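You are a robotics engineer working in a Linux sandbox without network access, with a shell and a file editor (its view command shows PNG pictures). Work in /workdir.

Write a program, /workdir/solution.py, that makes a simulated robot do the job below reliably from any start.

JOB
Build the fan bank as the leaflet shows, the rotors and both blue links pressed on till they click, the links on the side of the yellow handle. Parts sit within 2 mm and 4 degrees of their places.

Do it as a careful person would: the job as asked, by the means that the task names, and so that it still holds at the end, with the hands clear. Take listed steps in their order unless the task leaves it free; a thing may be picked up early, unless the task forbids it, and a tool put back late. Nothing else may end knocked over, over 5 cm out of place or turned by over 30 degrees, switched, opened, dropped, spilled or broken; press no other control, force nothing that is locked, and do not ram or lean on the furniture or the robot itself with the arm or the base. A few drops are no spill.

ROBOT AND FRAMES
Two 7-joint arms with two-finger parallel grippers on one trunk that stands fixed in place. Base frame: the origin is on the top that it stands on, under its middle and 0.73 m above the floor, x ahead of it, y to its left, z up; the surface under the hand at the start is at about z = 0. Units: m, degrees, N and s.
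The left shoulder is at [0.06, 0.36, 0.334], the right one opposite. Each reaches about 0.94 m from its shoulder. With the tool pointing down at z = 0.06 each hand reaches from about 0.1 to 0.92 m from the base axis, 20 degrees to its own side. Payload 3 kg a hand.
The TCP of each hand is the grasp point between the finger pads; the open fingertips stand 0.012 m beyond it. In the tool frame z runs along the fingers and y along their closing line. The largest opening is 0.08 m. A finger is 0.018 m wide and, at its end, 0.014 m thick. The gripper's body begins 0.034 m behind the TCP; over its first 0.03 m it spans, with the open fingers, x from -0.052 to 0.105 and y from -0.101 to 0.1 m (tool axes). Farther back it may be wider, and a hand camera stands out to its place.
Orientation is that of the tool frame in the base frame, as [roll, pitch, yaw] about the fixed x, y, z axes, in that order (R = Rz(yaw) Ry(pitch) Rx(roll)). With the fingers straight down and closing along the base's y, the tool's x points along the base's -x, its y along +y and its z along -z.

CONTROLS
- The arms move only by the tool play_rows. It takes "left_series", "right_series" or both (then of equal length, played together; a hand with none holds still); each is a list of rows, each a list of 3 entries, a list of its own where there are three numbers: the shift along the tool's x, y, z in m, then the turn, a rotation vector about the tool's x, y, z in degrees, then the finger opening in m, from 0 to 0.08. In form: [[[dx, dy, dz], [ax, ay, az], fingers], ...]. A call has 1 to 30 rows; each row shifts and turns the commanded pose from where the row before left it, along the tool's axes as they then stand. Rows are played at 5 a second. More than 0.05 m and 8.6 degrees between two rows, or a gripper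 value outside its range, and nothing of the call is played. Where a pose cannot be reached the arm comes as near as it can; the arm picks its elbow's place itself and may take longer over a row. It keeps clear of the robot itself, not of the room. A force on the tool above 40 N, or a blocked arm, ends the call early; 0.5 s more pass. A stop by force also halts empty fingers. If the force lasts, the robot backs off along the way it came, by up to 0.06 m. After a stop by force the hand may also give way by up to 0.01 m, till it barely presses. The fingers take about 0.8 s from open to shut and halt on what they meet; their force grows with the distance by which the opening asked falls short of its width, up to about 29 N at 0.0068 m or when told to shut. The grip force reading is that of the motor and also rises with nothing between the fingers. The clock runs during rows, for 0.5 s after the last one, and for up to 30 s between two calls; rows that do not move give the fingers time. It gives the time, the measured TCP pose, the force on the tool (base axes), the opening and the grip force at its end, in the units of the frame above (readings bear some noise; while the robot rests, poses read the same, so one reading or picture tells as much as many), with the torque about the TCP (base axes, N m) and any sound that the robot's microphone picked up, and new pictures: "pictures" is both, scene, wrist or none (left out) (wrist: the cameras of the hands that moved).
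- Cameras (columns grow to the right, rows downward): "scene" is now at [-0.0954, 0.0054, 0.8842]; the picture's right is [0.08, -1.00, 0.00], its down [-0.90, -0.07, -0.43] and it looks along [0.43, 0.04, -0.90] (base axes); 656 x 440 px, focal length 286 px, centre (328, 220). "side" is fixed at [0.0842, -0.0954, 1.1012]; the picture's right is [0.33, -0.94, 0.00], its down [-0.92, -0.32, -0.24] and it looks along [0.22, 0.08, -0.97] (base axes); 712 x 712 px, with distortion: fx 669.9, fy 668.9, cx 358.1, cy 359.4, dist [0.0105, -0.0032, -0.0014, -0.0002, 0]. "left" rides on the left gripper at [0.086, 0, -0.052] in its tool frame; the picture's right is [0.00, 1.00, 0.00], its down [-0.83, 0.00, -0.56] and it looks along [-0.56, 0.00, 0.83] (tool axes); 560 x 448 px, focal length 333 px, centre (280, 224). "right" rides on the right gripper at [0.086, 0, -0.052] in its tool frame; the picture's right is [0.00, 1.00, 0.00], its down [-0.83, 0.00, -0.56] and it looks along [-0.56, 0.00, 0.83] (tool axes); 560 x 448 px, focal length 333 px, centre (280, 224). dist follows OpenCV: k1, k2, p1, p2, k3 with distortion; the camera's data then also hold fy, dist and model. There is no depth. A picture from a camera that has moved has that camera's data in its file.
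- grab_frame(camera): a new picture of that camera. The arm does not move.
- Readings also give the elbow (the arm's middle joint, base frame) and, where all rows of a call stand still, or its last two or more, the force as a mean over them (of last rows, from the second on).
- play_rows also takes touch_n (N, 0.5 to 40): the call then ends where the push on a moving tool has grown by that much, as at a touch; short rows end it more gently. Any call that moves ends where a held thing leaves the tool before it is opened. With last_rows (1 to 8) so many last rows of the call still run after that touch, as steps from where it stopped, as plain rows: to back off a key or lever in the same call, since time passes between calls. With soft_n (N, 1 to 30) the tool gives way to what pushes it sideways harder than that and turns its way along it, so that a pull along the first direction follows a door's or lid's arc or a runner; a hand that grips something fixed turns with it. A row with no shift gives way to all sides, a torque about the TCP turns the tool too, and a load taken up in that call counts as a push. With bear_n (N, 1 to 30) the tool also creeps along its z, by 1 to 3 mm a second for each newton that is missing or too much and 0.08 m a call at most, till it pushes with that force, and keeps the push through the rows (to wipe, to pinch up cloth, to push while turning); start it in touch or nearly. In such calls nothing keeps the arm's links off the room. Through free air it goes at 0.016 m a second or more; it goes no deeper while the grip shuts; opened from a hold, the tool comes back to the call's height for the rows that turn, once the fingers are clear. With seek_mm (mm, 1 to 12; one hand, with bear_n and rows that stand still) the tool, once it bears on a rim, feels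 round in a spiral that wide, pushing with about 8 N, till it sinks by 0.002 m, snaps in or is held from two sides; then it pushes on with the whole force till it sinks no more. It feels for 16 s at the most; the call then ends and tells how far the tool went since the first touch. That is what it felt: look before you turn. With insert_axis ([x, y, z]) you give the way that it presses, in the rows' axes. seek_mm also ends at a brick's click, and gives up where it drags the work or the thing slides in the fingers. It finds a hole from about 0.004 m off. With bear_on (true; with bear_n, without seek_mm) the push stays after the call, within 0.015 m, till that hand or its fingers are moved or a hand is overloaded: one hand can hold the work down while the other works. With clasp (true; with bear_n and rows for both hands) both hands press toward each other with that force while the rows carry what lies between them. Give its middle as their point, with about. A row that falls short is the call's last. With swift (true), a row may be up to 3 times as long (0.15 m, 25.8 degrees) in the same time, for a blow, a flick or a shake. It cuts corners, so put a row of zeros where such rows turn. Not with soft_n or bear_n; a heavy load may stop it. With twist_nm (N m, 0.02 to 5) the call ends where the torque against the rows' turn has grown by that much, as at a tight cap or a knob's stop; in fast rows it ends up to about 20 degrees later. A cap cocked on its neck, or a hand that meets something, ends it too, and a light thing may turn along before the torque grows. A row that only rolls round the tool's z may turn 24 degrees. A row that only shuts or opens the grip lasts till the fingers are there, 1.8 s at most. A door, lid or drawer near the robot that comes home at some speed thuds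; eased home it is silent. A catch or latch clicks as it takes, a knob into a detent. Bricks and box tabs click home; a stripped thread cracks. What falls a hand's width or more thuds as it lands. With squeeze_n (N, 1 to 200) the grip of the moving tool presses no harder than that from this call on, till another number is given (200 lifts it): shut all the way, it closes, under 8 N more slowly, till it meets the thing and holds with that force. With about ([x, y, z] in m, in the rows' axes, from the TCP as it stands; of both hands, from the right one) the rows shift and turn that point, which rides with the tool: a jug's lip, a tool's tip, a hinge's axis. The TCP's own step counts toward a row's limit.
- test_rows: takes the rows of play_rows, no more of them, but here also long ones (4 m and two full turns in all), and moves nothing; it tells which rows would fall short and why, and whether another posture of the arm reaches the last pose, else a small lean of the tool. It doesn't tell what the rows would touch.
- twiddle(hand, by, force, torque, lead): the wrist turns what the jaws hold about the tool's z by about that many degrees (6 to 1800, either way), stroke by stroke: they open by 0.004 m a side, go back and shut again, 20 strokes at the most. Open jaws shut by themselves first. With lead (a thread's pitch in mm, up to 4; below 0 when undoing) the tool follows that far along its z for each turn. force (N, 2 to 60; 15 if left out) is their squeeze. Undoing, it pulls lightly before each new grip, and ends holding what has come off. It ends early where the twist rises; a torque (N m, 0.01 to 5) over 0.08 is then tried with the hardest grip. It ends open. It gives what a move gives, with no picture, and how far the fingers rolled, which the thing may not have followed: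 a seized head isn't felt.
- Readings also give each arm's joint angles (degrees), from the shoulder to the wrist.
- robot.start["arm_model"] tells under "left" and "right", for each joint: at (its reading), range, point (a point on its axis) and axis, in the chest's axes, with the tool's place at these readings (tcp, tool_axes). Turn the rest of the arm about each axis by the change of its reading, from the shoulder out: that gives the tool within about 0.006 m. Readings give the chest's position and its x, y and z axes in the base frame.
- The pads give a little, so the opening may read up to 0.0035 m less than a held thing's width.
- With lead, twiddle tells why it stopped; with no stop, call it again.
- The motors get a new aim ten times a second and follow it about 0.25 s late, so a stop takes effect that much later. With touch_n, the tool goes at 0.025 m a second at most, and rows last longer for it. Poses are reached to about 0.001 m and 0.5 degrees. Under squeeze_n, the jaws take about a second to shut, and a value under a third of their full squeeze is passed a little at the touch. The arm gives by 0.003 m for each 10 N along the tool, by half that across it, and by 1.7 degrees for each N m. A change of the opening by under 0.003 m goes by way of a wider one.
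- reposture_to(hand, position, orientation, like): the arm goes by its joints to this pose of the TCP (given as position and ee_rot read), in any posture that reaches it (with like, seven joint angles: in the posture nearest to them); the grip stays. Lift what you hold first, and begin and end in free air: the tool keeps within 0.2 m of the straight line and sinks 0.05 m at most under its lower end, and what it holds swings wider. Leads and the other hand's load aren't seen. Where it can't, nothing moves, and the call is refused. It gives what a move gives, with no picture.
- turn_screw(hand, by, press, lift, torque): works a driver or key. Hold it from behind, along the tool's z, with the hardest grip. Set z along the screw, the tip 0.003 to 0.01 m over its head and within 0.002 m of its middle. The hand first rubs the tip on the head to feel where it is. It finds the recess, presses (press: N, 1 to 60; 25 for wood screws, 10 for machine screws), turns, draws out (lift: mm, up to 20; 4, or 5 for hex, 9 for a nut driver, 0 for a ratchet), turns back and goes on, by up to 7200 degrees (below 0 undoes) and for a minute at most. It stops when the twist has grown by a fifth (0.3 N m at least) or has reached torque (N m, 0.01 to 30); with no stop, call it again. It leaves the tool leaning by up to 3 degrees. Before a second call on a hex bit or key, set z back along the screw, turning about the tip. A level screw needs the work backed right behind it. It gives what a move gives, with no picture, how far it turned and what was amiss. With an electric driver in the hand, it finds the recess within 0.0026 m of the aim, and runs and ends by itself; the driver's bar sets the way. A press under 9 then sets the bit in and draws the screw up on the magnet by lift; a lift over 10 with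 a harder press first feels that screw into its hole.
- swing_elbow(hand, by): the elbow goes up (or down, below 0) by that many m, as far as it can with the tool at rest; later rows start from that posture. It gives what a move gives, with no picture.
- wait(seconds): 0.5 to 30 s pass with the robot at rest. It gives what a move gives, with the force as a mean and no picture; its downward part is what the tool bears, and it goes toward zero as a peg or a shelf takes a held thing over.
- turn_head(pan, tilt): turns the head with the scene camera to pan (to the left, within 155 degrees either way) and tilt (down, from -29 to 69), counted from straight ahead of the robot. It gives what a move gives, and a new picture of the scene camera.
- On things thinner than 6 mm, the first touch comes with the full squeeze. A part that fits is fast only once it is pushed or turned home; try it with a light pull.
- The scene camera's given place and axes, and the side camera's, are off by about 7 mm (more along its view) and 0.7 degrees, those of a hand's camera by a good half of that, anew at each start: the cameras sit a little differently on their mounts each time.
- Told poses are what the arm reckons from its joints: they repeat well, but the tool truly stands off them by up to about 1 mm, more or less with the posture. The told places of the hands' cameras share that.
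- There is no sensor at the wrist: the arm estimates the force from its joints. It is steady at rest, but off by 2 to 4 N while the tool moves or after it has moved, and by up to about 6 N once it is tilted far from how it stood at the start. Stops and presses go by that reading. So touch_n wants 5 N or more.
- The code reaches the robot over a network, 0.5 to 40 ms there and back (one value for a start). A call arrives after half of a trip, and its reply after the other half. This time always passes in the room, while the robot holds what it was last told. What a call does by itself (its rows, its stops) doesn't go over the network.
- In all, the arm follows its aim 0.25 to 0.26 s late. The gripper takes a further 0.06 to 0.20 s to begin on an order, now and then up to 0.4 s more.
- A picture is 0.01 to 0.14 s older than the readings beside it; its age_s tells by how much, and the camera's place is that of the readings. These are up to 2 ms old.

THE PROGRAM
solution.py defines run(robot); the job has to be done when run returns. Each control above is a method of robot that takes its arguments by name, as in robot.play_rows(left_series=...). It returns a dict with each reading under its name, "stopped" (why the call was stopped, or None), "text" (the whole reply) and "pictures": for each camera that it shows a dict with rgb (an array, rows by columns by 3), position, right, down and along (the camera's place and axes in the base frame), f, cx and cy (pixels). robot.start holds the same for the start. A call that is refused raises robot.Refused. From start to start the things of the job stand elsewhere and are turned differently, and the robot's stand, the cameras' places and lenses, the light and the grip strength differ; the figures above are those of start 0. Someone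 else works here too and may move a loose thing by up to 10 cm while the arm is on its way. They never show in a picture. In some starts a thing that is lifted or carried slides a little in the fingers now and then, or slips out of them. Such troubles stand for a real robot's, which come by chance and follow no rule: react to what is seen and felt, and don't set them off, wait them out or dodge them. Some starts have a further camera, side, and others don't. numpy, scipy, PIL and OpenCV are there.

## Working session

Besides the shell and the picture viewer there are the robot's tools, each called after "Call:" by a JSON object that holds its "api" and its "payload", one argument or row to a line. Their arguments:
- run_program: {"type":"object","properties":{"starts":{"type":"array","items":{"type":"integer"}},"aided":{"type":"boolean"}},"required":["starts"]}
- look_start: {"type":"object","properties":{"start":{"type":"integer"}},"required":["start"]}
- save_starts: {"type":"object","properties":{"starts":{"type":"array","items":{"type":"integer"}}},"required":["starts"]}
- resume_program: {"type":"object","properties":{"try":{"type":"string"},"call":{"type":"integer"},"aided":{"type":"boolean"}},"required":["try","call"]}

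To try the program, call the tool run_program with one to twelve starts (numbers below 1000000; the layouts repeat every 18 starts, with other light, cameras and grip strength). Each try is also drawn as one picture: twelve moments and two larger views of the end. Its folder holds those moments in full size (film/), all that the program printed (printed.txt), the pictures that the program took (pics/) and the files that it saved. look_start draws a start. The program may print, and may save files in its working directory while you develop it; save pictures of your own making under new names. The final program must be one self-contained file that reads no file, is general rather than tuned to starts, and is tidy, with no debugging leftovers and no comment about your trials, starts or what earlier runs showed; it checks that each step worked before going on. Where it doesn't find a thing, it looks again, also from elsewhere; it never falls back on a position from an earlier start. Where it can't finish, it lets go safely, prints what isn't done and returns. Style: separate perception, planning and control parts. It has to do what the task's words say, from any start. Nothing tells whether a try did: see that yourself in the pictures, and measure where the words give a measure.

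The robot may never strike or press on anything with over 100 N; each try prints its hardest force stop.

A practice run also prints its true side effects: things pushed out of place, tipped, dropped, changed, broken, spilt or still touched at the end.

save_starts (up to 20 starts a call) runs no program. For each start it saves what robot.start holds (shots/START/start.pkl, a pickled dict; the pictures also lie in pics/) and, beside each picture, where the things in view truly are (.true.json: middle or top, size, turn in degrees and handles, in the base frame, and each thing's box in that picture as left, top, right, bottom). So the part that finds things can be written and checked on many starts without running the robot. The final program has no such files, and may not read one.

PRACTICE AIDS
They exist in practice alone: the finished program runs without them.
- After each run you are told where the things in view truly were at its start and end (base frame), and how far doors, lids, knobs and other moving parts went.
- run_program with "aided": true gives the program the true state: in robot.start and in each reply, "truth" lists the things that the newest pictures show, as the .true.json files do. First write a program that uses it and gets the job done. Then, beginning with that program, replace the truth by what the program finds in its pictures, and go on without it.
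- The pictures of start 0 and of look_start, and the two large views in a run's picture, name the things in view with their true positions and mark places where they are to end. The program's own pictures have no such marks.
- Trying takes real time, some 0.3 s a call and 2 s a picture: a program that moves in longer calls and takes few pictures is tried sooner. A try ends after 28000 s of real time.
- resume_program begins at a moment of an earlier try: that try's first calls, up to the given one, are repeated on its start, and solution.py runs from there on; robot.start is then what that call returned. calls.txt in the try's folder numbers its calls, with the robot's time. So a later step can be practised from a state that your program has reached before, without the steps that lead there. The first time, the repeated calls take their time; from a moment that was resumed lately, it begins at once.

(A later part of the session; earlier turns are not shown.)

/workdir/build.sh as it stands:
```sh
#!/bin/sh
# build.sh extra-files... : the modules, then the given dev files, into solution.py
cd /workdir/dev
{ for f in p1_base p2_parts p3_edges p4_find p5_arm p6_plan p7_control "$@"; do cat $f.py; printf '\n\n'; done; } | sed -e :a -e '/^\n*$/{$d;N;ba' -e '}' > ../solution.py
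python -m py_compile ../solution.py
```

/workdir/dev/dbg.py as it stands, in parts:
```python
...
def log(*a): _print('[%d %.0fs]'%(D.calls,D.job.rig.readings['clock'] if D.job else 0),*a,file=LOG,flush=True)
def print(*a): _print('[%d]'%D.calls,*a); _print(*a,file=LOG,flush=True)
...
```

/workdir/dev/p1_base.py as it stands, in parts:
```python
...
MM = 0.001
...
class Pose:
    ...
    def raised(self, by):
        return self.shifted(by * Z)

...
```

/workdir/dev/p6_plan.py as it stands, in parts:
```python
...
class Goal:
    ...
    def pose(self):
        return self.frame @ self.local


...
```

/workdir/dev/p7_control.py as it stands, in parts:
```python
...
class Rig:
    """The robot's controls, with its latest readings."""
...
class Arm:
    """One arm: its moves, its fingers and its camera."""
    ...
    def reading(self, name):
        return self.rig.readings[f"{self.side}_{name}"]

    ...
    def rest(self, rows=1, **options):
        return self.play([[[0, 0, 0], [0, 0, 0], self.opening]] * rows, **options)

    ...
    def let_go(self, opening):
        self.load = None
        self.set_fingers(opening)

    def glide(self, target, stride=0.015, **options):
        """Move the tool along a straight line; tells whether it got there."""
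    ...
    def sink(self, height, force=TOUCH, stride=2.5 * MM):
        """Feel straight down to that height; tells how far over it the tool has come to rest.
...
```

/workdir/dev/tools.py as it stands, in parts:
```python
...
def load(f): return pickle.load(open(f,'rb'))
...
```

```bash
cd /workdir && cat > /tmp/lt.py <<'E'
import pickle,sys,glob
run=sys.argv[1]; a,b=int(sys.argv[2]),int(sys.argv[3])
for n in range(a,b+1):
    try: d=pickle.load(open(f'runs/{run}/v{n:03d}.pkl','rb'))
    except: continue
    print(n,[(t['name'],[round(x*1000,1) for x in t['centre']],t.get('yaw'),t.get('tilt')) for t in d['truth'] or [] if 'link' in t['name']])
E
python /tmp/lt.py 024_start609 113 160; echo; python /tmp/lt.py 024_start613 128 170; python - <<'E'
import pickle
d=pickle.load(open('/workdir/runs/024_start609/v160.pkl','rb'))
for t in d['truth']: print(t)
E
```

```text
113 [('blue link', [483.0, -328.0, 19.0], 66.0, 90), ('blue link', [258.0, -62.0, 71.0], -90.0, 1)]
114 [('blue link', [483.0, -328.0, 19.0], 66.0, 90), ('blue link', [259.0, -62.0, 61.0], -90.0, 0)]
115 [('blue link', [483.0, -328.0, 19.0], 66.0, 90), ('blue link', [259.0, -62.0, 50.0], -90.0, 0)]
116 [('blue link', [483.0, -328.0, 19.0], 66.0, 90), ('blue link', [259.0, -62.0, 50.0], -90.0, 0)]
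117 [('blue link', [483.0, -328.0, 19.0], 66.0, 90), ('blue link', [259.0, -62.0, 50.0], -90.0, 0)]
118 [('blue link', [483.0, -328.0, 19.0], 66.0, 90), ('blue link', [259.0, -62.0, 50.0], -90.0, 0)]
119 [('blue link', [484.0, -328.0, 32.0], 66.0, 90), ('blue link', [259.0, -62.0, 50.0], -90.0, 0)]
120 [('blue link', [480.0, -272.0, 19.0], 93.0, 90), ('blue link', [259.0, -62.0, 50.0], -90.0, 0)]
121 [('blue link', [480.0, -272.0, 19.0], 93.0, 90), ('blue link', [259.0, -62.0, 50.0], -90.0, 0)]
122 [('blue link', [480.0, -272.0, 19.0], 93.0, 90), ('blue link', [259.0, -62.0, 50.0], -90.0, 0)]
123 [('blue link', [480.0, -272.0, 19.0], 93.0, 90), ('blue link', [259.0, -62.0, 50.0], -90.0, 0)]
124 [('blue link', [480.0, -272.0, 19.0], 93.0, 90), ('blue link', [259.0, -62.0, 50.0], -90.0, 0)]
125 [('blue link', [481.0, -272.0, 40.0], 92.0, 90), ('blue link', [259.0, -62.0, 50.0], -90.0, 0)]
126 [('blue link', [382.0, -302.0, 31.0], 135.0, 91), ('blue link', [259.0, -62.0, 50.0], -90.0, 0)]
127 [('blue link', [382.0, -303.0, 22.0], 135.0, 90), ('blue link', [259.0, -62.0, 50.0], -90.0, 0)]
128 [('blue link', [383.0, -301.0, 19.0], 135.0, 90), ('blue link', [259.0, -62.0, 50.0], -90.0, 0)]
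129 [('blue link', [383.0, -301.0, 19.0], 135.0, 90), ('blue link', [259.0, -62.0, 50.0], -90.0, 0)]
130 [('blue link', [383.0, -301.0, 19.0], 135.0, 90), ('blue link', [259.0, -62.0, 50.0], -90.0, 0)]
131 [('blue link', [383.0, -302.0, 31.0], 135.0, 90), ('blue link', [259.0, -62.0, 50.0], -90.0, 0)]
132 [('blue link', [464.0, -260.0, 46.0], 90.0, 12), ('blue link', [259.0, -62.0, 50.0], -90.0, 0)]
133 [('blue link', [466.0, -259.0, 37.0], 89.0, 13), ('blue link', [259.0, -62.0, 50.0], -90.0, 0)]
134 [('blue link', [465.0, -260.0, 25.0], 89.0, 0), ('blue link', [259.0, -62.0, 50.0], -90.0, 0)]
135 [('blue link', [465.0, -260.0, 25.0], 89.0, 0), ('blue link', [259.0, -62.0, 50.0], -90.0, 0)]
136 [('blue link', [465.0, -260.0, 25.0], 89.0, 0), ('blue link', [259.0, -62.0, 50.0], -90.0, 0)]
137 [('blue link', [464.0, -260.0, 46.0], 89.0, 0), ('blue link', [259.0, -62.0, 50.0], -90.0, 0)]
138 [('blue link', [259.0, 33.0, 71.0], 90.0, 0), ('blue link', [259.0, -62.0, 50.0], -90.0, 0)]
139 [('blue link', [258.0, 31.0, 60.0], 91.0, 0), ('blue link', [259.0, -62.0, 50.0], -90.0, 0)]
140 [('blue link', [258.0, 33.0, 50.0], 91.0, 0), ('blue link', [258.0, -61.0, 50.0], -90.0, 0)]
141 [('blue link', [258.0, 33.0, 50.0], 91.0, 0), ('blue link', [258.0, -61.0, 50.0], -90.0, 0)]
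142 [('blue link', [258.0, 33.0, 50.0], 91.0, 0), ('blue link', [258.0, -61.0, 50.0], -90.0, 0)]
143 [('blue link', [258.0, 33.0, 50.0], 91.0, 0), ('blue link', [258.0, -61.0, 50.0], -90.0, 0)]
144 [('blue link', [258.0, 33.0, 50.0], 91.0, 0), ('blue link', [258.0, -61.0, 50.0], -90.0, 0)]
145 [('blue link', [258.0, 33.0, 50.0], 91.0, 0), ('blue link', [258.0, -62.0, 50.0], -90.0, 0)]
146 [('blue link', [258.0, 33.0, 50.0], 91.0, 0), ('blue link', [258.0, -62.0, 50.0], -90.0, 0)]
147 [('blue link', [258.0, 33.0, 50.0], 91.0, 0), ('blue link', [258.0, -62.0, 50.0], -90.0, 0)]
148 [('blue link', [258.0, 33.0, 50.0], 91.0, 0), ('blue link', [258.0, -61.0, 52.0], -90.0, 0)]
149 [('blue link', [258.0, 33.0, 50.0], 91.0, 0), ('blue link', [258.0, -61.0, 52.0], -90.0, 0)]
150 [('blue link', [258.0, 33.0, 50.0], 91.0, 0), ('blue link', [258.0, -61.0, 52.0], -90.0, 0)]
151 [('blue link', [258.0, 33.0, 50.0], 91.0, 0), ('blue link', [258.0, -61.0, 52.0], -90.0, 0)]
152 [('blue link', [258.0, 33.0, 50.0], 91.0, 0), ('blue link', [258.0, -61.0, 52.0], -90.0, 0)]
153 [('blue link', [258.0, 33.0, 50.0], 91.0, 0), ('blue link', [258.0, -61.0, 52.0], -90.0, 0)]
154 [('blue link', [258.0, 33.0, 50.0], 91.0, 0), ('blue link', [258.0, -61.0, 52.0], -90.0, 0)]
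155 [('blue link', [259.0, 32.0, 50.0], 90.0, 0), ('blue link', [258.0, -61.0, 52.0], -90.0, 0)]
156 [('blue link', [259.0, 32.0, 50.0], 90.0, 0), ('blue link', [258.0, -61.0, 52.0], -90.0, 0)]
157 [('blue link', [259.0, 32.0, 50.0], 90.0, 0), ('blue link', [258.0, -61.0, 52.0], -90.0, 0)]
158 [('blue link', [259.0, 32.0, 50.0], 90.0, 0), ('blue link', [258.0, -61.0, 52.0], -90.0, 0)]
159 [('blue link', [259.0, 32.0, 50.0], 90.0, 0), ('blue link', [258.0, -61.0, 50.0], -90.0, 0)]
160 [('blue link', [259.0, 32.0, 50.0], 90.0, 0), ('blue link', [258.0, -61.0, 50.0], -90.0, 0)]

128 [('blue link', [209.0, -212.0, 50.0], -90.0, 0), ('blue link', [209.0, -118.0, 61.0], 91.0, 2)]
129 [('blue link', [209.0, -212.0, 50.0], -90.0, 0), ('blue link', [209.0, -118.0, 50.0], 91.0, 0)]
130 [('blue link', [209.0, -212.0, 50.0], -90.0, 0), ('blue link', [209.0, -118.0, 50.0], 91.0, 0)]
131 [('blue link', [209.0, -212.0, 50.0], -90.0, 0), ('blue link', [209.0, -118.0, 50.0], 91.0, 0)]
132 [('blue link', [209.0, -212.0, 50.0], -90.0, 0), ('blue link', [209.0, -118.0, 50.0], 91.0, 0)]
133 [('blue link', [209.0, -212.0, 50.0], -90.0, 0), ('blue link', [209.0, -118.0, 50.0], 91.0, 0)]
134 [('blue link', [209.0, -212.0, 50.0], -90.0, 0), ('blue link', [209.0, -118.0, 50.0], 91.0, 0)]
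135 [('blue link', [209.0, -212.0, 50.0], -90.0, 0), ('blue link', [209.0, -118.0, 50.0], 91.0, 0)]
136 [('blue link', [209.0, -212.0, 50.0], -90.0, 0), ('blue link', [209.0, -118.0, 50.0], 91.0, 0)]
137 [('blue link', [209.0, -212.0, 50.0], -90.0, 0), ('blue link', [209.0, -118.0, 50.0], 91.0, 0)]
138 [('blue link', [209.0, -212.0, 50.0], -90.0, 0), ('blue link', [209.0, -118.0, 50.0], 91.0, 0)]
139 [('blue link', [209.0, -212.0, 50.0], -90.0, 0), ('blue link', [209.0, -118.0, 50.0], 91.0, 0)]
140 [('blue link', [209.0, -212.0, 50.0], -90.0, 0), ('blue link', [209.0, -118.0, 50.0], 91.0, 0)]
141 [('blue link', [209.0, -212.0, 50.0], -90.0, 0), ('blue link', [209.0, -118.0, 50.0], 91.0, 0)]
142 [('blue link', [209.0, -212.0, 50.0], -90.0, 0), ('blue link', [209.0, -118.0, 50.0], 91.0, 0)]
143 [('blue link', [209.0, -212.0, 50.0], -90.0, 0), ('blue link', [209.0, -118.0, 50.0], 91.0, 0)]
144 [('blue link', [209.0, -212.0, 50.0], -90.0, 0), ('blue link', [209.0, -118.0, 50.0], 90.0, 0)]
145 [('blue link', [209.0, -212.0, 50.0], -90.0, 0), ('blue link', [209.0, -118.0, 50.0], 90.0, 0)]
146 [('blue link', [209.0, -212.0, 50.0], -90.0, 0), ('blue link', [209.0, -118.0, 50.0], 90.0, 0)]
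147 [('blue link', [209.0, -212.0, 50.0], -90.0, 0), ('blue link', [209.0, -118.0, 50.0], 90.0, 0)]
148 [('blue link', [209.0, -212.0, 50.0], -90.0, 0), ('blue link', [209.0, -118.0, 50.0], 90.0, 0)]
149 [('blue link', [209.0, -212.0, 50.0], -90.0, 0), ('blue link', [209.0, -118.0, 50.0], 90.0, 0)]
150 [('blue link', [209.0, -212.0, 50.0], -90.0, 0), ('blue link', [209.0, -118.0, 50.0], 90.0, 0)]
151 [('blue link', [209.0, -212.0, 50.0], -90.0, 0), ('blue link', [209.0, -118.0, 50.0], 90.0, 0)]
152 [('blue link', [209.0, -212.0, 50.0], -90.0, 0), ('blue link', [209.0, -118.0, 50.0], 90.0, 0)]
153 [('blue link', [209.0, -211.0, 52.0], -90.0, 0), ('blue link', [209.0, -118.0, 50.0], 90.0, 0)]
154 [('blue link', [209.0, -211.0, 52.0], -90.0, 0), ('blue link', [209.0, -118.0, 50.0], 90.0, 0)]
155 [('blue link', [209.0, -211.0, 52.0], -90.0, 0), ('blue link', [209.0, -118.0, 50.0], 90.0, 0)]
156 [('blue link', [209.0, -211.0, 52.0], -90.0, 0), ('blue link', [209.0, -118.0, 50.0], 90.0, 0)]
157 [('blue link', [209.0, -211.0, 52.0], -90.0, 0), ('blue link', [209.0, -118.0, 50.0], 90.0, 0)]
158 [('blue link', [209.0, -211.0, 52.0], -90.0, 0), ('blue link', [209.0, -118.0, 50.0], 90.0, 0)]
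159 [('blue link', [209.0, -212.0, 52.0], -90.0, 0), ('blue link', [209.0, -118.0, 50.0], 90.0, 0)]
160 [('blue link', [209.0, -212.0, 52.0], -90.0, 0), ('blue link', [209.0, -118.0, 50.0], 90.0, 0)]
161 [('blue link', [209.0, -212.0, 52.0], -90.0, 0), ('blue link', [209.0, -118.0, 50.0], 90.0, 0)]
162 [('blue link', [209.0, -212.0, 52.0], -90.0, 0), ('blue link', [209.0, -118.0, 50.0], 90.0, 0)]
163 [('blue link', [209.0, -212.0, 50.0], -90.0, 0), ('blue link', [209.0, -118.0, 50.0], 90.0, 0)]
164 [('blue link', [209.0, -212.0, 50.0], -90.0, 0), ('blue link', [209.0, -118.0, 50.0], 90.0, 0)]
165 [('blue link', [209.0, -212.0, 50.0], -90.0, 0), ('blue link', [209.0, -118.0, 50.0], 90.0, 0)]
166 [('blue link', [209.0, -212.0, 50.0], -90.0, 0), ('blue link', [209.0, -118.0, 50.0], 90.0, 0)]
167 [('blue link', [209.0, -211.0, 50.0], -90.0, 0), ('blue link', [209.0, -118.0, 52.0], 90.0, 0)]
168 [('blue link', [209.0, -211.0, 50.0], -90.0, 0), ('blue link', [209.0, -118.0, 52.0], 90.0, 0)]
169 [('blue link', [209.0, -211.0, 50.0], -90.0, 0), ('blue link', [209.0, -118.0, 52.0], 90.0, 0)]
{'name': 'dust filter', 'centre': [0.294, -0.014, 0.028], 'size': [0.288, 0.108, 0.018], 'yaw': -90.0, 'tilt': 0, 'foot_top_z': [0.019, 0.037]}
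{'name': 'fan housing', 'centre': [0.3, -0.015, 0.035], 'size': [0.092, 0.092, 0.025], 'yaw': 0.0, 'tilt': 0, 'foot_top_z': [0.022, 0.047]}
{'name': 'fan housing', 'centre': [0.3, 0.08, 0.035], 'size': [0.092, 0.092, 0.025], 'yaw': 90.0, 'tilt': 0, 'foot_top_z': [0.022, 0.047]}
{'name': 'fan housing', 'centre': [0.299, -0.109, 0.035], 'size': [0.092, 0.092, 0.025], 'yaw': 0.0, 'tilt': 0, 'foot_top_z': [0.022, 0.047]}
{'name': 'pink rotor', 'centre': [0.3, -0.109, 0.036], 'size': [0.083, 0.083, 0.02], 'yaw': -61.0, 'tilt': 0, 'foot_top_z': [0.026, 0.047]}
{'name': 'pink rotor', 'centre': [0.3, -0.015, 0.036], 'size': [0.083, 0.083, 0.02], 'yaw': -30.0, 'tilt': 0, 'foot_top_z': [0.026, 0.047]}
{'name': 'pink rotor', 'centre': [0.3, 0.079, 0.036], 'size': [0.083, 0.083, 0.02], 'yaw': -90.0, 'tilt': 0, 'foot_top_z': [0.026, 0.047]}
{'name': 'blue link', 'centre': [0.259, 0.032, 0.05], 'size': [0.026, 0.009, 0.02], 'yaw': 90.0, 'tilt': 0, 'foot_top_z': [0.04, 0.06]}
{'name': 'blue link', 'centre': [0.258, -0.061, 0.05], 'size': [0.026, 0.009, 0.02], 'yaw': -90.0, 'tilt': 0, 'foot_top_z': [0.04, 0.06]}
{'name': 'fan carrier', 'centre': [0.296, -0.014, 0.024], 'size': [0.304, 0.116, 0.02], 'yaw': -90.0, 'tilt': 0, 'foot_top_z': [0.014, 0.034]}
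{'name': 'teal work board', 'centre': [0.36, -0.015, 0.012], 'size': [0.82, 0.3, 0.023], 'yaw': -90.0, 'tilt': 0, 'foot_top_z': [0.0, 0.023]}
{'name': 'fan leaflet', 'centre': [0.63, -0.015, 0.133], 'size': [0.42, 0.193, 0.265], 'yaw': -90.0, 'tilt': 0, 'foot_top_z': [0.0, 0.265]}
```

```bash
cd /workdir && for r in 022_start600 023_start602 023_start603 023_start604 023_start606 024_start608 024_start611; do echo == $r; grep -n -B6 -A8 "heard: pop" runs/$r/log.txt | cut -c1-170; done
```

```text
== 022_start600
183-[477 552s]     sink to 81.2 F7 left 0.4 F [-0.7  0.  -0.1]
184-[478 552s]   v82 confirm link [ 259.5 -160.8   48.4] [ 0.6 -3.1 92. ] d[0.6 0.2 0.1] [-0.7  0.5  0.3] 0.87   TRUE [ 259. -162.   52.] y90.0 t0
185-[482 556s]     sink to 64.2 F7 left 0.5 F [-1.4  1.4  0.2]
186-[483 558s]     grasp True 25.7 9.4
187-[484 558s]    ! play_rows heard: snap
188-[485 560s]     sink to 57.8 F7 left 6.3 F [-1.6  2.1  1.4]
189:[486 561s]    ! play_rows heard: pop
190-[486 561s]     sink to 55.7 F14 left 8.5 F [-1.   2.3  2. ]
191-[487 564s]    ! play_rows heard: snap
192-[487 564s]     sink to 53.3 F22 left 10.8 F [-2.1  3.4  1.2]
193-[487 564s]     pressed link left 1.2 d[1.2 0.2 1.2] [2.2 0.4 2.3]
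194-[490 566s]   v83 carrier d[ 0.1  1.4 -0.4] [ 0.1 -0.  -0.2] 0.85
195-[490 566s]   v83 measure link [ 258.5 -161.2   47. ] [ 0. -0. 92.] d[-0.2 -0.6  0.5] [-0.1  0.1  2.4] 0.90   TRUE [ 259. -162.   50.] y92.0 t0
196-[490 566s]   SEATED link 0
197-[497 575s] v84 stock L(344,-535,4/t90)
== 023_start602
257-[640 748s]   v110 confirm link [258.3 -11.1  48. ] [-2.7 -4.1 86.6] d[-0.8 -0.3 -0.1] [-0.9 -0.   1.3] 0.69   TRUE [259. -12.  50.] y84.0 t0
258-[644 751s]     sink to 80.9 F7 left 0.5 F [-1.8 -0.5  2.7]
259-[645 751s]   v111 confirm link [257.8 -11.4  48. ] [-2.5 -3.7 87.3] d[-0.4 -0.3 -0. ] [-0.4  0.1  0.7] 0.71   TRUE [259. -12.  50.] y84.0 t0
260-[649 756s]     sink to 63.8 F7 left -0.5 F [-0.2  0.6  2.5]
261-[650 758s]     grasp True 26.2 6.8
262-[653 761s]     sink to 57.3 F7 left 6.2 F [-1.2 -2.4  2.6]
263:[654 762s]    ! play_rows heard: pop
264-[654 762s]     sink to 55.2 F14 left 8.0 F [-1.  -0.4  2.5]
265-[655 764s]     sink to 52.8 F22 left 11.1 F [-1.8  0.4  4.3]
266-the link stopped 1 mm over its seat
267-[656 765s]     sink to 0.0 F7 left 63.1 F [-2.2  1.5  2.6]
268-[657 766s]    ! play_rows heard: snap
269-[661 770s] v112 stock L(503,-311,18/t89) L(258,-11,46/t0)
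270-[661 770s]    TRUTH [('link', [-41, -47, 31], 0), ('link', [212, -351, 0], 90)]
271-[664 774s] v113 stock L(503,-311,18/t89) L(258,-11,46/t0)
--
275-[676 793s]     sink to 81.5 F7 left 0.4 F [-0.1 -0.1  3.6]
276-[677 793s]   v116 confirm link [258.  -11.3  47.7] [  2.3   4.7 -90.1] d[-0.4 -0.3 -0. ] [-0.4  0.   0.9] 0.65   TRUE [259. -12.  50.] y87.0 t0
277-[681 797s]     sink to 63.5 F7 left -1.0 F [0.5 0.4 3.2]
278-[682 799s]     grasp True 26.2 9.4
279-[685 803s]     sink to 57.0 F7 left 5.5 F [-1.8 -0.2  5.2]
280-[686 804s]     sink to 54.9 F14 left 7.5 F [-1.6 -0.5  4.5]
281:[687 806s]    ! play_rows heard: pop
282-[687 806s]     sink to 52.5 F22 left 10.4 F [-2.7 -0.3  6.2]
283-[687 806s]     pressed link left 0.8 d[-1.2 -0.   0.8] [ 0.4  0.2 -0.4]
284-[688 807s]    ! play_rows heard: snap
285-[690 808s]   v117 carrier d[-0.7 -0.1 -0.1] [-0.  -0.  -0.1] 0.77
286-[690 808s]   v117 measure link [258.4 -11.9  47. ] [ 0.   0.  88.8] d[-0.1  0.1  0.1] [-0.   0.1 -1.4] 0.86   TRUE [259. -12.  50.] y88.0 t0
287-[690 808s]   SEATED link 0
288-[695 815s] v118 stock L(515,-316,18/t89)
289-[695 815s] PLAN link [ 515.1 -316.7   18.5] [  90.    -0.  -114.6] left cost 2.0 lean -31 open 37 stand [ 49  56  11  76 -55  30  72]
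== 023_start603
245-[589 669s] PLAN link [258.7  32.5  46.9] [-0.  -0.  95.7] left cost 0.5 lean 9 open 37 seat [ 51   6   7 155  20  24  45]
246-[593 679s]   v103 measure link [259.1  32.2  47. ] [ 0.  -0.  95.5] d[ 0.4 -0.3  0.1] [ 0.   0.  -0.2] 0.92   TRUE [259.  32.  50.] y95.0 t0
247-[597 682s]     sink to 76.9 F7 left 0.3 F [-0.9 -0.3  1.2]
248-[598 682s]   v104 follow link [259.   32.3  47. ] [ 0.1 -0.  95.6] d[-0.1  0.1 -0. ] [0.  0.  0.1] 0.84   TRUE [259.  32.  50.] y95.0 t0
249-[600 684s]     sink to 62.9 F7 left 0.3 F [-0.7 -1.2  1.2]
250-[601 686s]     grasp True 25.7 9.5
251:[603 688s]    ! play_rows heard: pop
252-[604 689s]    ! play_rows heard: snap
253-[604 689s]     sink to 58.0 F7 left 5.1 F [-1.7 -0.4  2.5]
254-[604 689s]     pressed link left 0.0 d[ 0.2 -0.3  0. ] [0.1 0.1 0.4]
255-[607 692s]   v105 carrier d[ 0.3  0.2 -0.3] [-0.  -0.1  0. ] 0.81
256-[607 692s]   v105 measure link [258.9  32.5  47. ] [ 0.  -0.  90.4] d[-0.2 -0.1  0.3] [0.  0.1 0.2] 0.93   TRUE [259.  32.  50.] y90.0 t0
257-[607 692s]   SEATED link 1
258-[611 696s]   v106 FIND carrier d[ 0.2 -0.4  0.1] [-0.4  0.1  0. ] 0.90
259-[611 696s]   v106 carrier d[-0.  0. -0.] [-0.  0.  0.] 0.90
== 023_start604
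362-[966 1506s] v158 stock L(268,-32,42/t90)
363-[969 1510s]   v159 LOCATE [267.5 -33.5  35.7] [ 72.5  12.4 -36.7] 0.72   TRUE [266. -36.  37.] y143.0 t74
364-[969 1510s] PLAN link [267.5 -33.5  35.7] [ 72.5  12.4 -36.7] left cost 6.2 lean 0 open 34 spot [ 46  14  16 146 -10  21 -48]
365-[975 1532s]     sink to 62.0 F7 left 0.2 F [0.8 1.8 0.1]
366-[980 1536s]     sink to 51.5 F7 left -0.3 F [0.2 1.  0.6]
367-[981 1538s]     grasp True 21.8 5.3
368:[982 1539s]    ! play_rows heard: pop | stopped in row 3 (left hand): the held thing left the tool; the commanded pose is now the measured one
369-[983 1539s]   v162 hold None 0.32
370-the link slipped out of the fingers
371-[989 1545s] v163 stock L(268,-33,42/t89)
372-[989 1545s]    TRUTH [('link', [-40, -47, 31], 0), ('link', [16, 28, 18], 71)]
373-[993 1550s] v164 stock L(259,-43,42/t89)
374-[996 1554s]   v165 LOCATE [266.9 -34.4  35.4] [ 70.7  12.7 -45.3] 0.73   TRUE [265. -37.  37.] y134.0 t71
375-[996 1554s] PLAN link [266.9 -34.4  35.4] [ 70.7  12.7 -45.3] left cost 0.5 lean 11 open 0 aside [ 55  14  10 141 -13  37 -15]
376-[1000 1573s]   v166 confirm link [266.8 -34.6  35.5] [ 70.7  12.5 -45.4] d[-0.  -0.2  0. ] [-0.2 -0.1 -0. ] 0.91   TRUE [265. -37.  37.] y134.0 t71
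--
660-[1767 2510s] PLAN link [208.4 -21.5  48.9] [ 0.6 43.6 94.7] left cost 1.7 lean 0 open 20 spot [ 52   9  15 154  -7  17 -12]
661-[1771 2528s]   v305 confirm link [208.7 -21.1  48.9] [ 1.2 43.8 95.2] d[ 0.3  0.5 -0. ] [-0.3  0.4  0.1] 0.58   TRUE [209. -18.  50.] y95.0 t0
662-[1775 2531s]     sink to 83.0 F7 left 0.2 F [0.4 1.8 0.5]
663-[1776 2531s]   v306 confirm link [208.8 -21.1  48.9] [ 1.1 43.8 95. ] d[ 0.1  0.  -0. ] [ 0.  -0.  -0.1] 0.65   TRUE [209. -18.  50.] y95.0 t0
664-[1780 2535s]     sink to 65.3 F7 left -1.0 F [ 2.1  2.1 -0.1]
665-[1781 2536s]     grasp True 8.7 8.5
666:[1782 2538s]    ! play_rows heard: pop
667-[1783 2538s]   v307 hold d[ 0.2 -0.   0.2] [-0.2 -0.1 -0.5] 0.88
668-[1792 2546s]   v308 hold d[ 0.1 -0.   0.1] [ 0.1 -0.   0.1] 0.72
669-[1796 2549s]     sink to 43.5 F7 left 0.2 F [1.1 2.  0.6]
670-[1797 2549s]   v309 hold d[0.1 0.  0.1] [0.  0.3 0.3] 0.61
671-[1801 2553s]     sink to 38.1 F7 left 0.2 F [ 2.7  1.4 -0.3]
672-[1809 2563s] v310 stock L(325,-345,18/t89)
673-[1812 2566s]   v311 LOCATE [ 325.7 -345.1   17.8] [-87.7  -0.   50.2] 0.90   TRUE [ 324. -343.   19.] y50.0 t90
674-[1812 2566s] PLAN link [ 325.8 -345.3   18.5] [  90.     0.  -129.7] left cost 2.9 lean -31 open 37 stand [ 92  49 -24  99 -10  10  49]
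== 023_start606
238-[565 640s] PLAN link [258.7  37.9  47. ] [ 0.  -0.  84.1] left cost 0.4 lean 10 open 37 seat [ 51   6   7 155  16  26  36]
239-[568 648s]   v101 measure link [258.8  37.6  46.9] [ 0.  -0.  84.6] d[ 0.1 -0.3 -0.1] [0.  0.  0.4] 0.89   TRUE [259.  38.  50.] y84.0 t0
240-[572 651s]     sink to 76.8 F7 left 0.5 F [ 0.3  0.5 -0.8]
241-[573 651s]   v102 follow link [258.8  37.5  47. ] [ 0.1 -0.  84.6] d[-0.  -0.1  0. ] [0.  0.1 0.1] 0.86   TRUE [259.  38.  50.] y84.0 t0
242-[577 655s]     sink to 62.8 F7 left 0.1 F [-0.8 -0.5  0.1]
243-[578 657s]     grasp True 25.6 7.7
244:[580 659s]    ! play_rows heard: pop
245-[581 660s]    ! play_rows heard: snap
246-[581 660s]     sink to 57.8 F7 left 5.0 F [-1.1 -0.5  0.5]
247-[581 660s]     pressed link left -0.1 d[-0.1 -0.7 -0.1] [-0.1  0.2 -0.2]
248-[584 662s]   v103 carrier d[-0.  -0.9 -0.4] [0.1 0.1 0.1] 0.77
249-[584 662s]   v103 measure link [258.7  37.5  47. ] [ 0. -0. 90.] d[-0.3  0.3  0.4] [-0.1 -0.1 -0.1] 0.85   TRUE [259.  38.  50.] y90.0 t0
250-[584 662s]   SEATED link 0
251-[588 668s] v104 stock L(292,-340,7/t0)
252-[591 671s]   v105 LOCATE [ 293.  -339.9    7.9] [ 2.3 -2.7 12.4] 0.89   TRUE [ 293. -340.   10.] y12.0 t0
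== 024_start608
359-[888 1168s]     sink to 76.8 F7 left 0.6 F [-4.   0.8  1.8]
360-[889 1168s]   v145 follow link [ 258.6 -162.7   46.9] [ 0.1  0.  89.1] d[ 0.5 -0.3 -0. ] [-0.   0.  -0.4] 0.85   TRUE [ 258. -163.   50.] y90.0 t0
361-[893 1172s]     sink to 62.8 F7 left 0.6 F [-1.8  2.7  0.3]
362-[894 1174s]     grasp True 25.5 9.8
363-[897 1176s]     sink to 58.3 F7 left 5.0 F [-3.3  1.   1.4]
364-[898 1178s]     sink to 56.2 F14 left 7.1 F [-3.5  2.2  1.7]
365:[899 1180s]    ! play_rows heard: pop
366-[899 1180s]     sink to 53.8 F22 left 10.1 F [-1.9  1.7  2.6]
367-[899 1180s]     pressed link left 0.5 d[0.3 1.1 0.5] [-0.   0.1 -0.2]
368-[900 1181s]    ! play_rows heard: snap
369-[902 1182s]   v146 carrier d[-0.4  1.   0.1] [0.1 0.  0.2] 0.76
370-[902 1182s]   v146 measure link [ 258.4 -162.7   46.9] [ 0.   0.  90.2] d[ 0.1  0.4 -0.1] [-0.1  0.   0.1] 0.87   TRUE [ 258. -163.   50.] y90.0 t0
371-[902 1182s]   SEATED link 0
372-[905 1186s] v147 stock L(257,-68,46/t0)
373-[905 1186s] PLAN link [257.9 -68.4  47. ] [ 0.  -0.  89.8] left cost 0.5 lean 10 open 37 seat [ 55  16   9 139  13  30  52]
374-[908 1190s]   v148 measure link [258.  -68.4  46.9] [ 0.  -0.  89.5] d[ 0.1  0.  -0.1] [ 0.   0.  -0.3] 0.93   TRUE [258. -69.  50.] y90.0 t0
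375-[912 1193s]     sink to 76.8 F7 left -0.4 F [-1.6  1.4 -0.4]
376-[913 1193s]   v149 follow link [257.8 -68.7  46.8] [ 0.  -0.  89.5] d[-0.2 -0.3 -0. ] [0.  0.  0.1] 0.83   TRUE [258. -69.  50.] y90.0 t0
377-[917 1197s]     sink to 62.7 F7 left 0.7 F [-1.5  0.9  2. ]
378-[918 1198s]     grasp True 25.8 9.6
379-[921 1201s]     sink to 58.5 F7 left 4.9 F [-1.8  1.9  0.9]
380:[922 1203s]    ! play_rows heard: pop
381-[922 1203s]     sink to 56.4 F14 left 6.8 F [-1.8  0.5 -1.5]
382-[923 1205s]    ! play_rows heard: snap
383-[923 1205s]     sink to 54.0 F22 left 9.4 F [-3.4  1.7  0.9]
384-[923 1205s]     pressed link left -0.2 d[-0.9  1.3 -0.2] [ 0.2 -0.1 -0.1]
385-[926 1207s]   v150 carrier d[-0.9  1.4 -0. ] [-0.1 -0.   0. ] 0.77
386-[926 1207s]   v150 measure link [257.8 -68.5  46.9] [ 0.   0.  89.7] d[ 0.1 -0.   0.1] [ 0.1  0.1 -0.2] 0.87   TRUE [258. -69.  50.] y90.0 t0
387-[926 1207s]   SEATED link 1
388-[929 1210s]   v151 FIND carrier d[-0.6  1.3  0.3] [-0.2 -0.2  0.2] 0.86
== 024_start611
446-[1126 1476s]     sink to 76.8 F7 left 0.3 F [-0.9  0.9  1.8]
447-[1127 1476s]   v186 follow link [258.4 -68.4  46.9] [ 0.1  0.  90.2] d[ 0.2 -0.2 -0.1] [-0.   0.  -0.3] 0.81   TRUE [259. -68.  50.] y91.0 t0
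448-[1131 1480s]     sink to 62.8 F7 left 0.7 F [ 0.  -0.3  1.3]
449-[1132 1482s]     grasp True 25.9 4.8
450-[1135 1485s]     sink to 58.5 F7 left 5.0 F [0.3 0.5 0.6]
451-[1136 1486s]     sink to 56.4 F14 left 7.1 F [-0.4  1.   0.8]
452:[1137 1488s]    ! play_rows heard: pop
453-[1137 1488s]     sink to 54.0 F22 left 10.0 F [-0.3  0.5  2.2]
454-[1137 1488s]     pressed link left 0.4 d[-0.7  0.1  0.4] [0.1 0.2 0. ]
455-[1138 1489s]    ! play_rows heard: snap
456-[1140 1490s]   v187 carrier d[-0.5  0.1 -0.4] [-0.1  0.4  0.2] 0.71
457-[1140 1490s]   v187 measure link [258.3 -68.3  47. ] [ 0.   0.  90.1] d[-0.5  0.1  0.1] [ 0.1 -0.4  0.1] 0.87   TRUE [259. -68.  50.] y90.0 t0
458-[1140 1490s]   SEATED link 1
459-[1143 1494s] v188 stock L(258,-162,47/t0)
460-[1143 1494s] PLAN link [ 258.2 -162.3   47. ] [ 0.1 -0.  91.9] left cost 0.5 lean 10 open 37 seat [ 54  27  13 122   6  36  63]
461-[1146 1498s]   v189 measure link [ 258.1 -162.2   47. ] [ 0.   0.  91.5] d[-0.   0.1 -0. ] [-0.  -0.1 -0.5] 0.83   TRUE [ 259. -162.   50.] y91.0 t0
462-[1150 1501s]     sink to 76.9 F7 left 0.3 F [ 0.7 -0.8 -0.6]
463-[1151 1501s]   v190 follow link [ 258.5 -162.1   46.9] [ 0.1  0.  90.7] d[ 0.3  0.2 -0.1] [-0.   0.  -0.8] 0.85   TRUE [ 259. -162.   50.] y91.0 t0
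464-[1155 1505s]     sink to 62.8 F7 left -0.8 F [-1.3 -0.4  0.4]
465-[1156 1507s]     grasp True 25.9 6.8
466-[1159 1510s]     sink to 56.9 F7 left 5.0 F [-0.9 -1.2 -0.3]
467:[1160 1511s]    ! play_rows heard: pop
468-[1160 1511s]     sink to 54.8 F14 left 7.8 F [-1.4  0.   1.2]
469-[1161 1513s]    ! play_rows heard: snap
470-[1161 1513s]     sink to 52.4 F22 left 9.7 F [-1.5  0.7  0.1]
471-[1161 1513s]     pressed link left 0.1 d[-0.6  0.4  0.1] [-0.   0.1 -0.2]
472-[1164 1515s]   v191 carrier d[-0.8  0.5 -0.5] [0.  0.5 0.2] 0.80
473-[1164 1515s]   v191 measure link [ 258.1 -161.9   47. ] [ 0.  0. 91.] d[-0.5  0.1  0.1] [-0.  -0.5  1. ] 0.84   TRUE [ 258. -162.   50.] y90.0 t0
474-[1164 1515s]   SEATED link 0
475-[1167 1518s]   v192 FIND carrier d[-0.8  0.3 -0.1] [0.1 0.4 0.2] 0.78
```

```bash
cd /workdir; cat runs/024_start609/printed.txt | head -40; grep -n "!" runs/024_start609/log.txt | head -30; grep -h "pressed link\|pressed rotor" -B3 runs/0{11,12,13,14,16,17,19,21,22,23}_*/log.txt | grep -c "F14"; grep -n "F14" runs/0{11,12,13,14,16,17,19,21,22,23,24}_*/log.txt | wc -l
```

```text
[553] the fingers did not get hold of the link
[583] the fingers did not get hold of the link
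[750] the link slipped out of the fingers
[1007] The fan bank is built.
86:[238 279s]    ! play_rows heard: snap
104:[275 319s]    ! play_rows heard: snap
122:[316 363s]    ! play_rows heard: snap
264:[749 971s]    ! reposture_to stopped (right hand): the held thing left the tool; the commanded pose is now the measured one
308:[884 1123s]    ! play_rows heard: snap
388:[977 1224s]    ! play_rows heard: pop
402:[1000 1248s]    ! play_rows heard: snap
5
31grep: runs/011_*/log.txt: No such file or directory
grep: runs/011_*/log.txt: No such file or directory
```

```bash
cd /workdir && python - <<'E'
import glob,re
for f in sorted(glob.glob('runs/*/log.txt')):
    L=open(f).read().splitlines()
    n=sum('heard: snap' in l for l in L); p=sum('heard: pop' in l for l in L)
    for i,l in enumerate(L):
        if 'pressed link' in l or 'pressed rotor' in l:
            j=i-1; blk=[]
            while j>0 and ('sink to' in L[j] or '!' in L[j]): blk.append(L[j]); j-=1
            if not any('snap' in b for b in blk) or any('F14' in b for b in blk):
                print(f.split('/')[1],n,p,'|',l.strip()[:70],'|',' ; '.join(re.sub(r'.*(F\d+ left [-\d.]+|heard: \w+).*',r'\1',b) for b in blk[::-1]))
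E
```

```text
014_start111 5 0 | [577 642s]     pressed link left -0.2 d[-0.3 -0.1 -0.2] [ 0.3  0.1 -0. | F7 left 5.8 ; heard: snap ; F14 left 7.0
019_start303 5 0 | [284 333s]     pressed rotor left -0.9 d[ 0.8 -1.2 -0.9] [-0.3 -0.3  0 | F7 left 16.4 ; heard: snap ; F14 left 6.3
019_start306 5 0 | [497 567s]     pressed link left 0.2 d[-0.5  0.1  0.2] [ 0.  -0.  -0.1 | F7 left 6.4 ; heard: snap ; F14 left 7.4
022_start600 6 1 | [487 564s]     pressed link left 1.2 d[1.2 0.2 1.2] [2.2 0.4 2.3] | heard: snap ; F7 left 6.3 ; heard: pop ; F14 left 8.5 ; heard: snap ; F22 left 10.8
023_start602 7 2 | [687 806s]     pressed link left 0.8 d[-1.2 -0.   0.8] [ 0.4  0.2 -0.4 | F7 left 5.5 ; F14 left 7.5 ; heard: pop ; F22 left 10.4
024_start608 7 2 | [830 1099s]     pressed rotor left 0.2 d[0.7 2.  0.2] [ 0.2 -0.3 -0.1] | F7 left 5.2 ; F14 left 7.3 ; F22 left 9.8
024_start608 7 2 | [849 1119s]     pressed rotor left 0.1 d[-0.1  1.7  0.1] [ 0.1 -0.   0 | F7 left 5.3 ; F14 left 7.4 ; F22 left 9.7
024_start608 7 2 | [874 1151s]     pressed rotor left -0.2 d[ 0.2  0.8 -0.2] [-0.2 -0.  - | F7 left 4.9 ; F14 left 7.0 ; F22 left 9.4
024_start608 7 2 | [899 1180s]     pressed link left 0.5 d[0.3 1.1 0.5] [-0.   0.1 -0.2] | F7 left 5.0 ; F14 left 7.1 ; heard: pop ; F22 left 10.1
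024_start608 7 2 | [923 1205s]     pressed link left -0.2 d[-0.9  1.3 -0.2] [ 0.2 -0.1 -0 | F7 left 4.9 ; heard: pop ; F14 left 6.8 ; heard: snap ; F22 left 9.4
024_start609 5 1 | [715 932s]     pressed link left -0.0 d[ 0.6 -0.4 -0. ] [ 0.2  0.1 -0. | F7 left 5.1 ; F14 left 7.2 ; F22 left 9.6
024_start609 5 1 | [914 1157s]     pressed rotor left 0.4 d[ 1.2 -0.6  0.4] [-0.1 -0.1 -0 | F7 left 5.5 ; F14 left 7.6 ; F22 left 10.0
024_start609 5 1 | [935 1178s]     pressed rotor left 0.3 d[-0.3 -0.5  0.3] [ 0.  -0.1  0 | F7 left 5.5 ; F14 left 7.6 ; F22 left 9.9
024_start609 5 1 | [953 1196s]     pressed rotor left 0.1 d[ 0.6 -0.3  0.1] [ 0.  -0.2 -0 | F7 left 5.3 ; F14 left 7.4 ; F22 left 9.7
024_start609 5 1 | [978 1226s]     pressed link left -0.3 d[ 1.  -0.8 -0.3] [-0.2  0.1 -0 | F7 left 5.0 ; heard: pop ; F14 left 6.9 ; F22 left 9.3
024_start611 7 2 | [1066 1406s]     pressed rotor left 0.2 d[0.8 0.9 0.2] [ 0.  -0.1  0.1 | F7 left 5.2 ; F14 left 7.3 ; F22 left 9.8
024_start611 7 2 | [1090 1438s]     pressed rotor left -0.0 d[ 0.  -0.2 -0. ] [-0.2  0.   | F7 left 5.1 ; F14 left 7.2 ; F22 left 9.6
024_start611 7 2 | [1112 1460s]     pressed rotor left 0.1 d[ 0.3 -0.   0.1] [ 0.   0.3 - | F7 left 5.2 ; F14 left 7.3 ; F22 left 9.7
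024_start611 7 2 | [1137 1488s]     pressed link left 0.4 d[-0.7  0.1  0.4] [0.1 0.2 0. ] | F7 left 5.0 ; F14 left 7.1 ; heard: pop ; F22 left 10.0
024_start611 7 2 | [1161 1513s]     pressed link left 0.1 d[-0.6  0.4  0.1] [-0.   0.1 -0 | F7 left 5.0 ; heard: pop ; F14 left 7.8 ; heard: snap ; F22 left 9.7
024_start613 7 3 | [869 1127s]     pressed rotor left 0.2 d[ 1.1 -0.5  0.2] [ 0.  -0.3 -0 | F7 left 5.3 ; F14 left 7.4 ; F22 left 9.8
024_start613 7 3 | [890 1148s]     pressed rotor left 0.0 d[ 0.7 -0.6  0. ] [ 0.  -0.2  0 | F7 left 5.0 ; F14 left 7.1 ; F22 left 9.6
024_start613 7 3 | [912 1172s]     pressed rotor left -0.0 d[ 0.3 -1.  -0. ] [-0.1  0.  - | F7 left 5.1 ; F14 left 7.2 ; F22 left 9.6
024_start613 7 3 | [938 1204s]     pressed link left -0.4 d[ 0.   0.3 -0.4] [-0.  0.  0.] | F7 left 4.9 ; F14 left 7.0 ; heard: pop ; F22 left 9.2
024_start613 7 3 | [962 1232s]     pressed link left -0.1 d[ 0.3  0.4 -0.1] [-0.   0.1 -0 | F7 left 5.0 ; heard: pop ; F14 left 6.9 ; heard: snap ; F22 left 9.5
024_start613 7 3 | [990 1265s]     pressed rotor left 0.2 d[ 0.1 -0.8  0.2] [-0.1 -0.1 -0 | F7 left 5.3 ; F14 left 7.4 ; F22 left 9.8
024_start613 7 3 | [1011 1286s]     pressed rotor left -0.2 d[-0.2 -1.1 -0.2] [-0.2  0.   | F7 left 5.0 ; F14 left 7.1 ; F22 left 9.4
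024_start613 7 3 | [1032 1308s]     pressed rotor left -0.1 d[-0.5 -0.7 -0.1] [ 0.   0.1  | F7 left 5.0 ; F14 left 7.1 ; F22 left 9.5
024_start613 7 3 | [1080 1367s]     pressed link left 0.2 d[0.1 0.3 0.2] [-0.   0.1  0.1] | F7 left 5.0 ; F14 left 7.1 ; heard: pop ; F22 left 9.8
```

```bash
cd /workdir && cat > dev/e10.py <<'E'
def run(robot):
    rig = Rig(robot); arm = Arm(rig, "left") if "arm_model" in robot.start else None
    if arm is None:
        arm = Arm.__new__(Arm); arm.rig, arm.side, arm.load, arm.mount = rig, "left", None, None
    arm.opening = 0.0
    _call = rig.call
    def call(control, **k):
        r = _call(control, **k)
        print('   ', control, [l for l in r['text'].splitlines() if l.startswith(('heard', 'stopped'))], 'z %.1f' % (arm.height * 1000), arm.reading('wrist_force'))
        return r
    rig.call = call
    def truth():
        r = rig.call('grab_frame', camera='left')
        print([(t['name'], t['centre'], t['yaw'], t['tilt']) for t in r['truth'] if t['name'] in ('blue link', 'fan housing', 'fan carrier')])
    print('start', arm.pose.p)
    arm.sink(56.3 * MM, 7, stride=1.5 * MM); truth()
    print('rest'); arm.rest(3); truth()
    print('lift 3'); arm.glide(arm.pose.raised(3 * MM), stride=MM); truth()
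    print('press'); arm.sink(56.3 * MM, 7, stride=1.5 * MM); truth()
    print('lift 3'); arm.glide(arm.pose.raised(3 * MM), stride=MM); truth()
    print('press'); arm.sink(56.3 * MM, 7, stride=0.7 * MM); truth()
    arm.let_go(0.037); truth()
E
./build.sh e10
```

```text
(no output)
```

Call:
{"api": "resume_program", "payload": {
  "try": "024_start609",
  "call": 712,
  "aided": true
}}

```text
start 609: the program ran to its end; ended at 939 s after 16 calls; force stops 0; side effects: fb housing0 is still touched; picture: runs/025_start609/film.png
truly, at the start (base frame, m): dust filter middle [0.446, -0.015, 0.032], turned -90.0 degrees; fan housing middle [0.267, 0.268, 0.027], turned 85.0 degrees; fan housing middle [0.245, 0.39, 0.027], turned 169.0 degrees; fan housing middle [0.399, 0.211, 0.027], turned 96.0 degrees; pink rotor middle [0.28, -0.24, 0.024], turned -90.0 degrees; pink rotor middle [0.28, -0.36, 0.024], turned -90.0 degrees; pink rotor middle [0.405, -0.35, 0.024], turned -90.0 degrees; blue link middle [0.483, -0.328, 0.019], turned 66.0 degrees; blue link middle [0.348, -0.23, 0.019], turned 12.0 degrees; fan leaflet middle [0.63, -0.015, 0.133], turned -90.0 degrees; teal work board middle [0.36, -0.015, 0.012], turned -90.0 degrees; fan carrier middle [0.296, -0.015, 0.024], turned -90.0 degrees
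truly, at the end (base frame, m): dust filter middle [0.294, -0.015, 0.028], turned -90.0 degrees; fan housing middle [0.3, -0.014, 0.035], turned 0.0 degrees; fan housing middle [0.299, 0.079, 0.035], turned 90.0 degrees; fan housing middle [0.3, -0.108, 0.035], turned 0.0 degrees; pink rotor middle [0.3, -0.108, 0.036], turned -60.0 degrees; pink rotor middle [0.3, -0.014, 0.036], turned -30.0 degrees; pink rotor middle [0.3, 0.079, 0.036], turned -90.0 degrees; blue link middle [0.483, -0.328, 0.019], turned 66.0 degrees; blue link middle [0.259, -0.061, 0.05], turned -90.0 degrees; fan carrier middle [0.296, -0.015, 0.024], turned -90.0 degrees; teal work board middle [0.36, -0.015, 0.012], turned -90.0 degrees; fan leaflet middle [0.63, -0.015, 0.133], turned -90.0 degrees
g', [0.299, 0.079, 0.035], 90.0, 0), ('fan housing', [0.3, -0.108, 0.035], 0.0, 0), ('blue link', [0.483, -0.328, 0.019], 66.0, 90), ('blue link', [0.259, -0.061, 0.053], -90.0, 1), ('fan carrier', [0.296, -0.015, 0.024], -90.0, 0)]
press
    play_rows ["stopped in row 5 (left hand): the force on the tool changed by as much as was asked; the commanded pose now lies on the row's line, as far along as the tool got"] z 61.7 [0.1, -0.9, -1.3]
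    play_rows ["stopped in row 3 (left hand): the force on the tool changed by as much as was asked; the commanded pose now lies on the row's line, as far along as the tool got"] z 61.7 [-0.2, -0.6, -1.1]
    grab_frame [] z 61.7 [-0.2, -0.6, -1.1]
[('fan housing', [0.3, -0.014, 0.035], 0.0, 0), ('fan housing', [0.299, 0.079, 0.035], 90.0, 0), ('fan housing', [0.3, -0.108, 0.035], 0.0, 0), ('blue link', [0.483, -0.328, 0.019], 66.0, 90), ('blue link', [0.259, -0.062, 0.051], -90.0, 1), ('fan carrier', [0.296, -0.015, 0.024], -90.0, 0)]
lift 3
    play_rows [] z 64.9 [-0.8, -0.4, -2.3]
    grab_frame [] z 64.9 [-0.8, -0.4, -2.3]
[('fan housing', [0.3, -0.014, 0.035], 0.0, 0), ('fan housing', [0.299, 0.079, 0.035], 90.0, 0), ('fan housing', [0.3, -0.108, 0.035], 0.0, 0), ('blue link', [0.483, -0.328, 0.019], 66.0, 90), ('blue link', [0.259, -0.061, 0.054], -90.0, 1), ('fan carrier', [0.296, -0.015, 0.024], -90.0, 0)]
press
    play_rows ["stopped in row 6 (left hand): the force on the tool changed by as much as was asked; the commanded pose now lies on the row's line, as far along as the tool got"] z 61.5 [0.3, -1.0, -1.6]
    play_rows ["stopped in row 7 (left hand): the force on the tool changed by as much as was asked; the commanded pose now lies on the row's line, as far along as the tool got"] z 61.5 [-0.4, -0.7, -0.8]
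    grab_frame [] z 61.5 [-0.4, -0.7, -0.8]
[('fan housing', [0.3, -0.014, 0.034], 0.0, 0), ('fan housing', [0.299, 0.079, 0.035], 90.0, 0), ('fan housing', [0.3, -0.108, 0.035], 0.0, 0), ('blue link', [0.483, -0.328, 0.019], 66.0, 90), ('blue link', [0.259, -0.061, 0.05], -90.0, 1), ('fan carrier', [0.296, -0.015, 0.024], -90.0, 0)]
    play_rows [] z 61.5 [0.0, -0.5, -0.6]
    grab_frame [] z 61.5 [0.0, -0.5, -0.6]
[('fan housing', [0.3, -0.014, 0.035], 0.0, 0), ('fan housing', [0.299, 0.079, 0.035], 90.0, 0), ('fan housing', [0.3, -0.108, 0.035], 0.0, 0), ('blue link', [0.483, -0.328, 0.019], 66.0, 90), ('blue link', [0.259, -0.061, 0.05], -90.0, 0), ('fan carrier', [0.296, -0.015, 0.024], -90.0, 0)]
```

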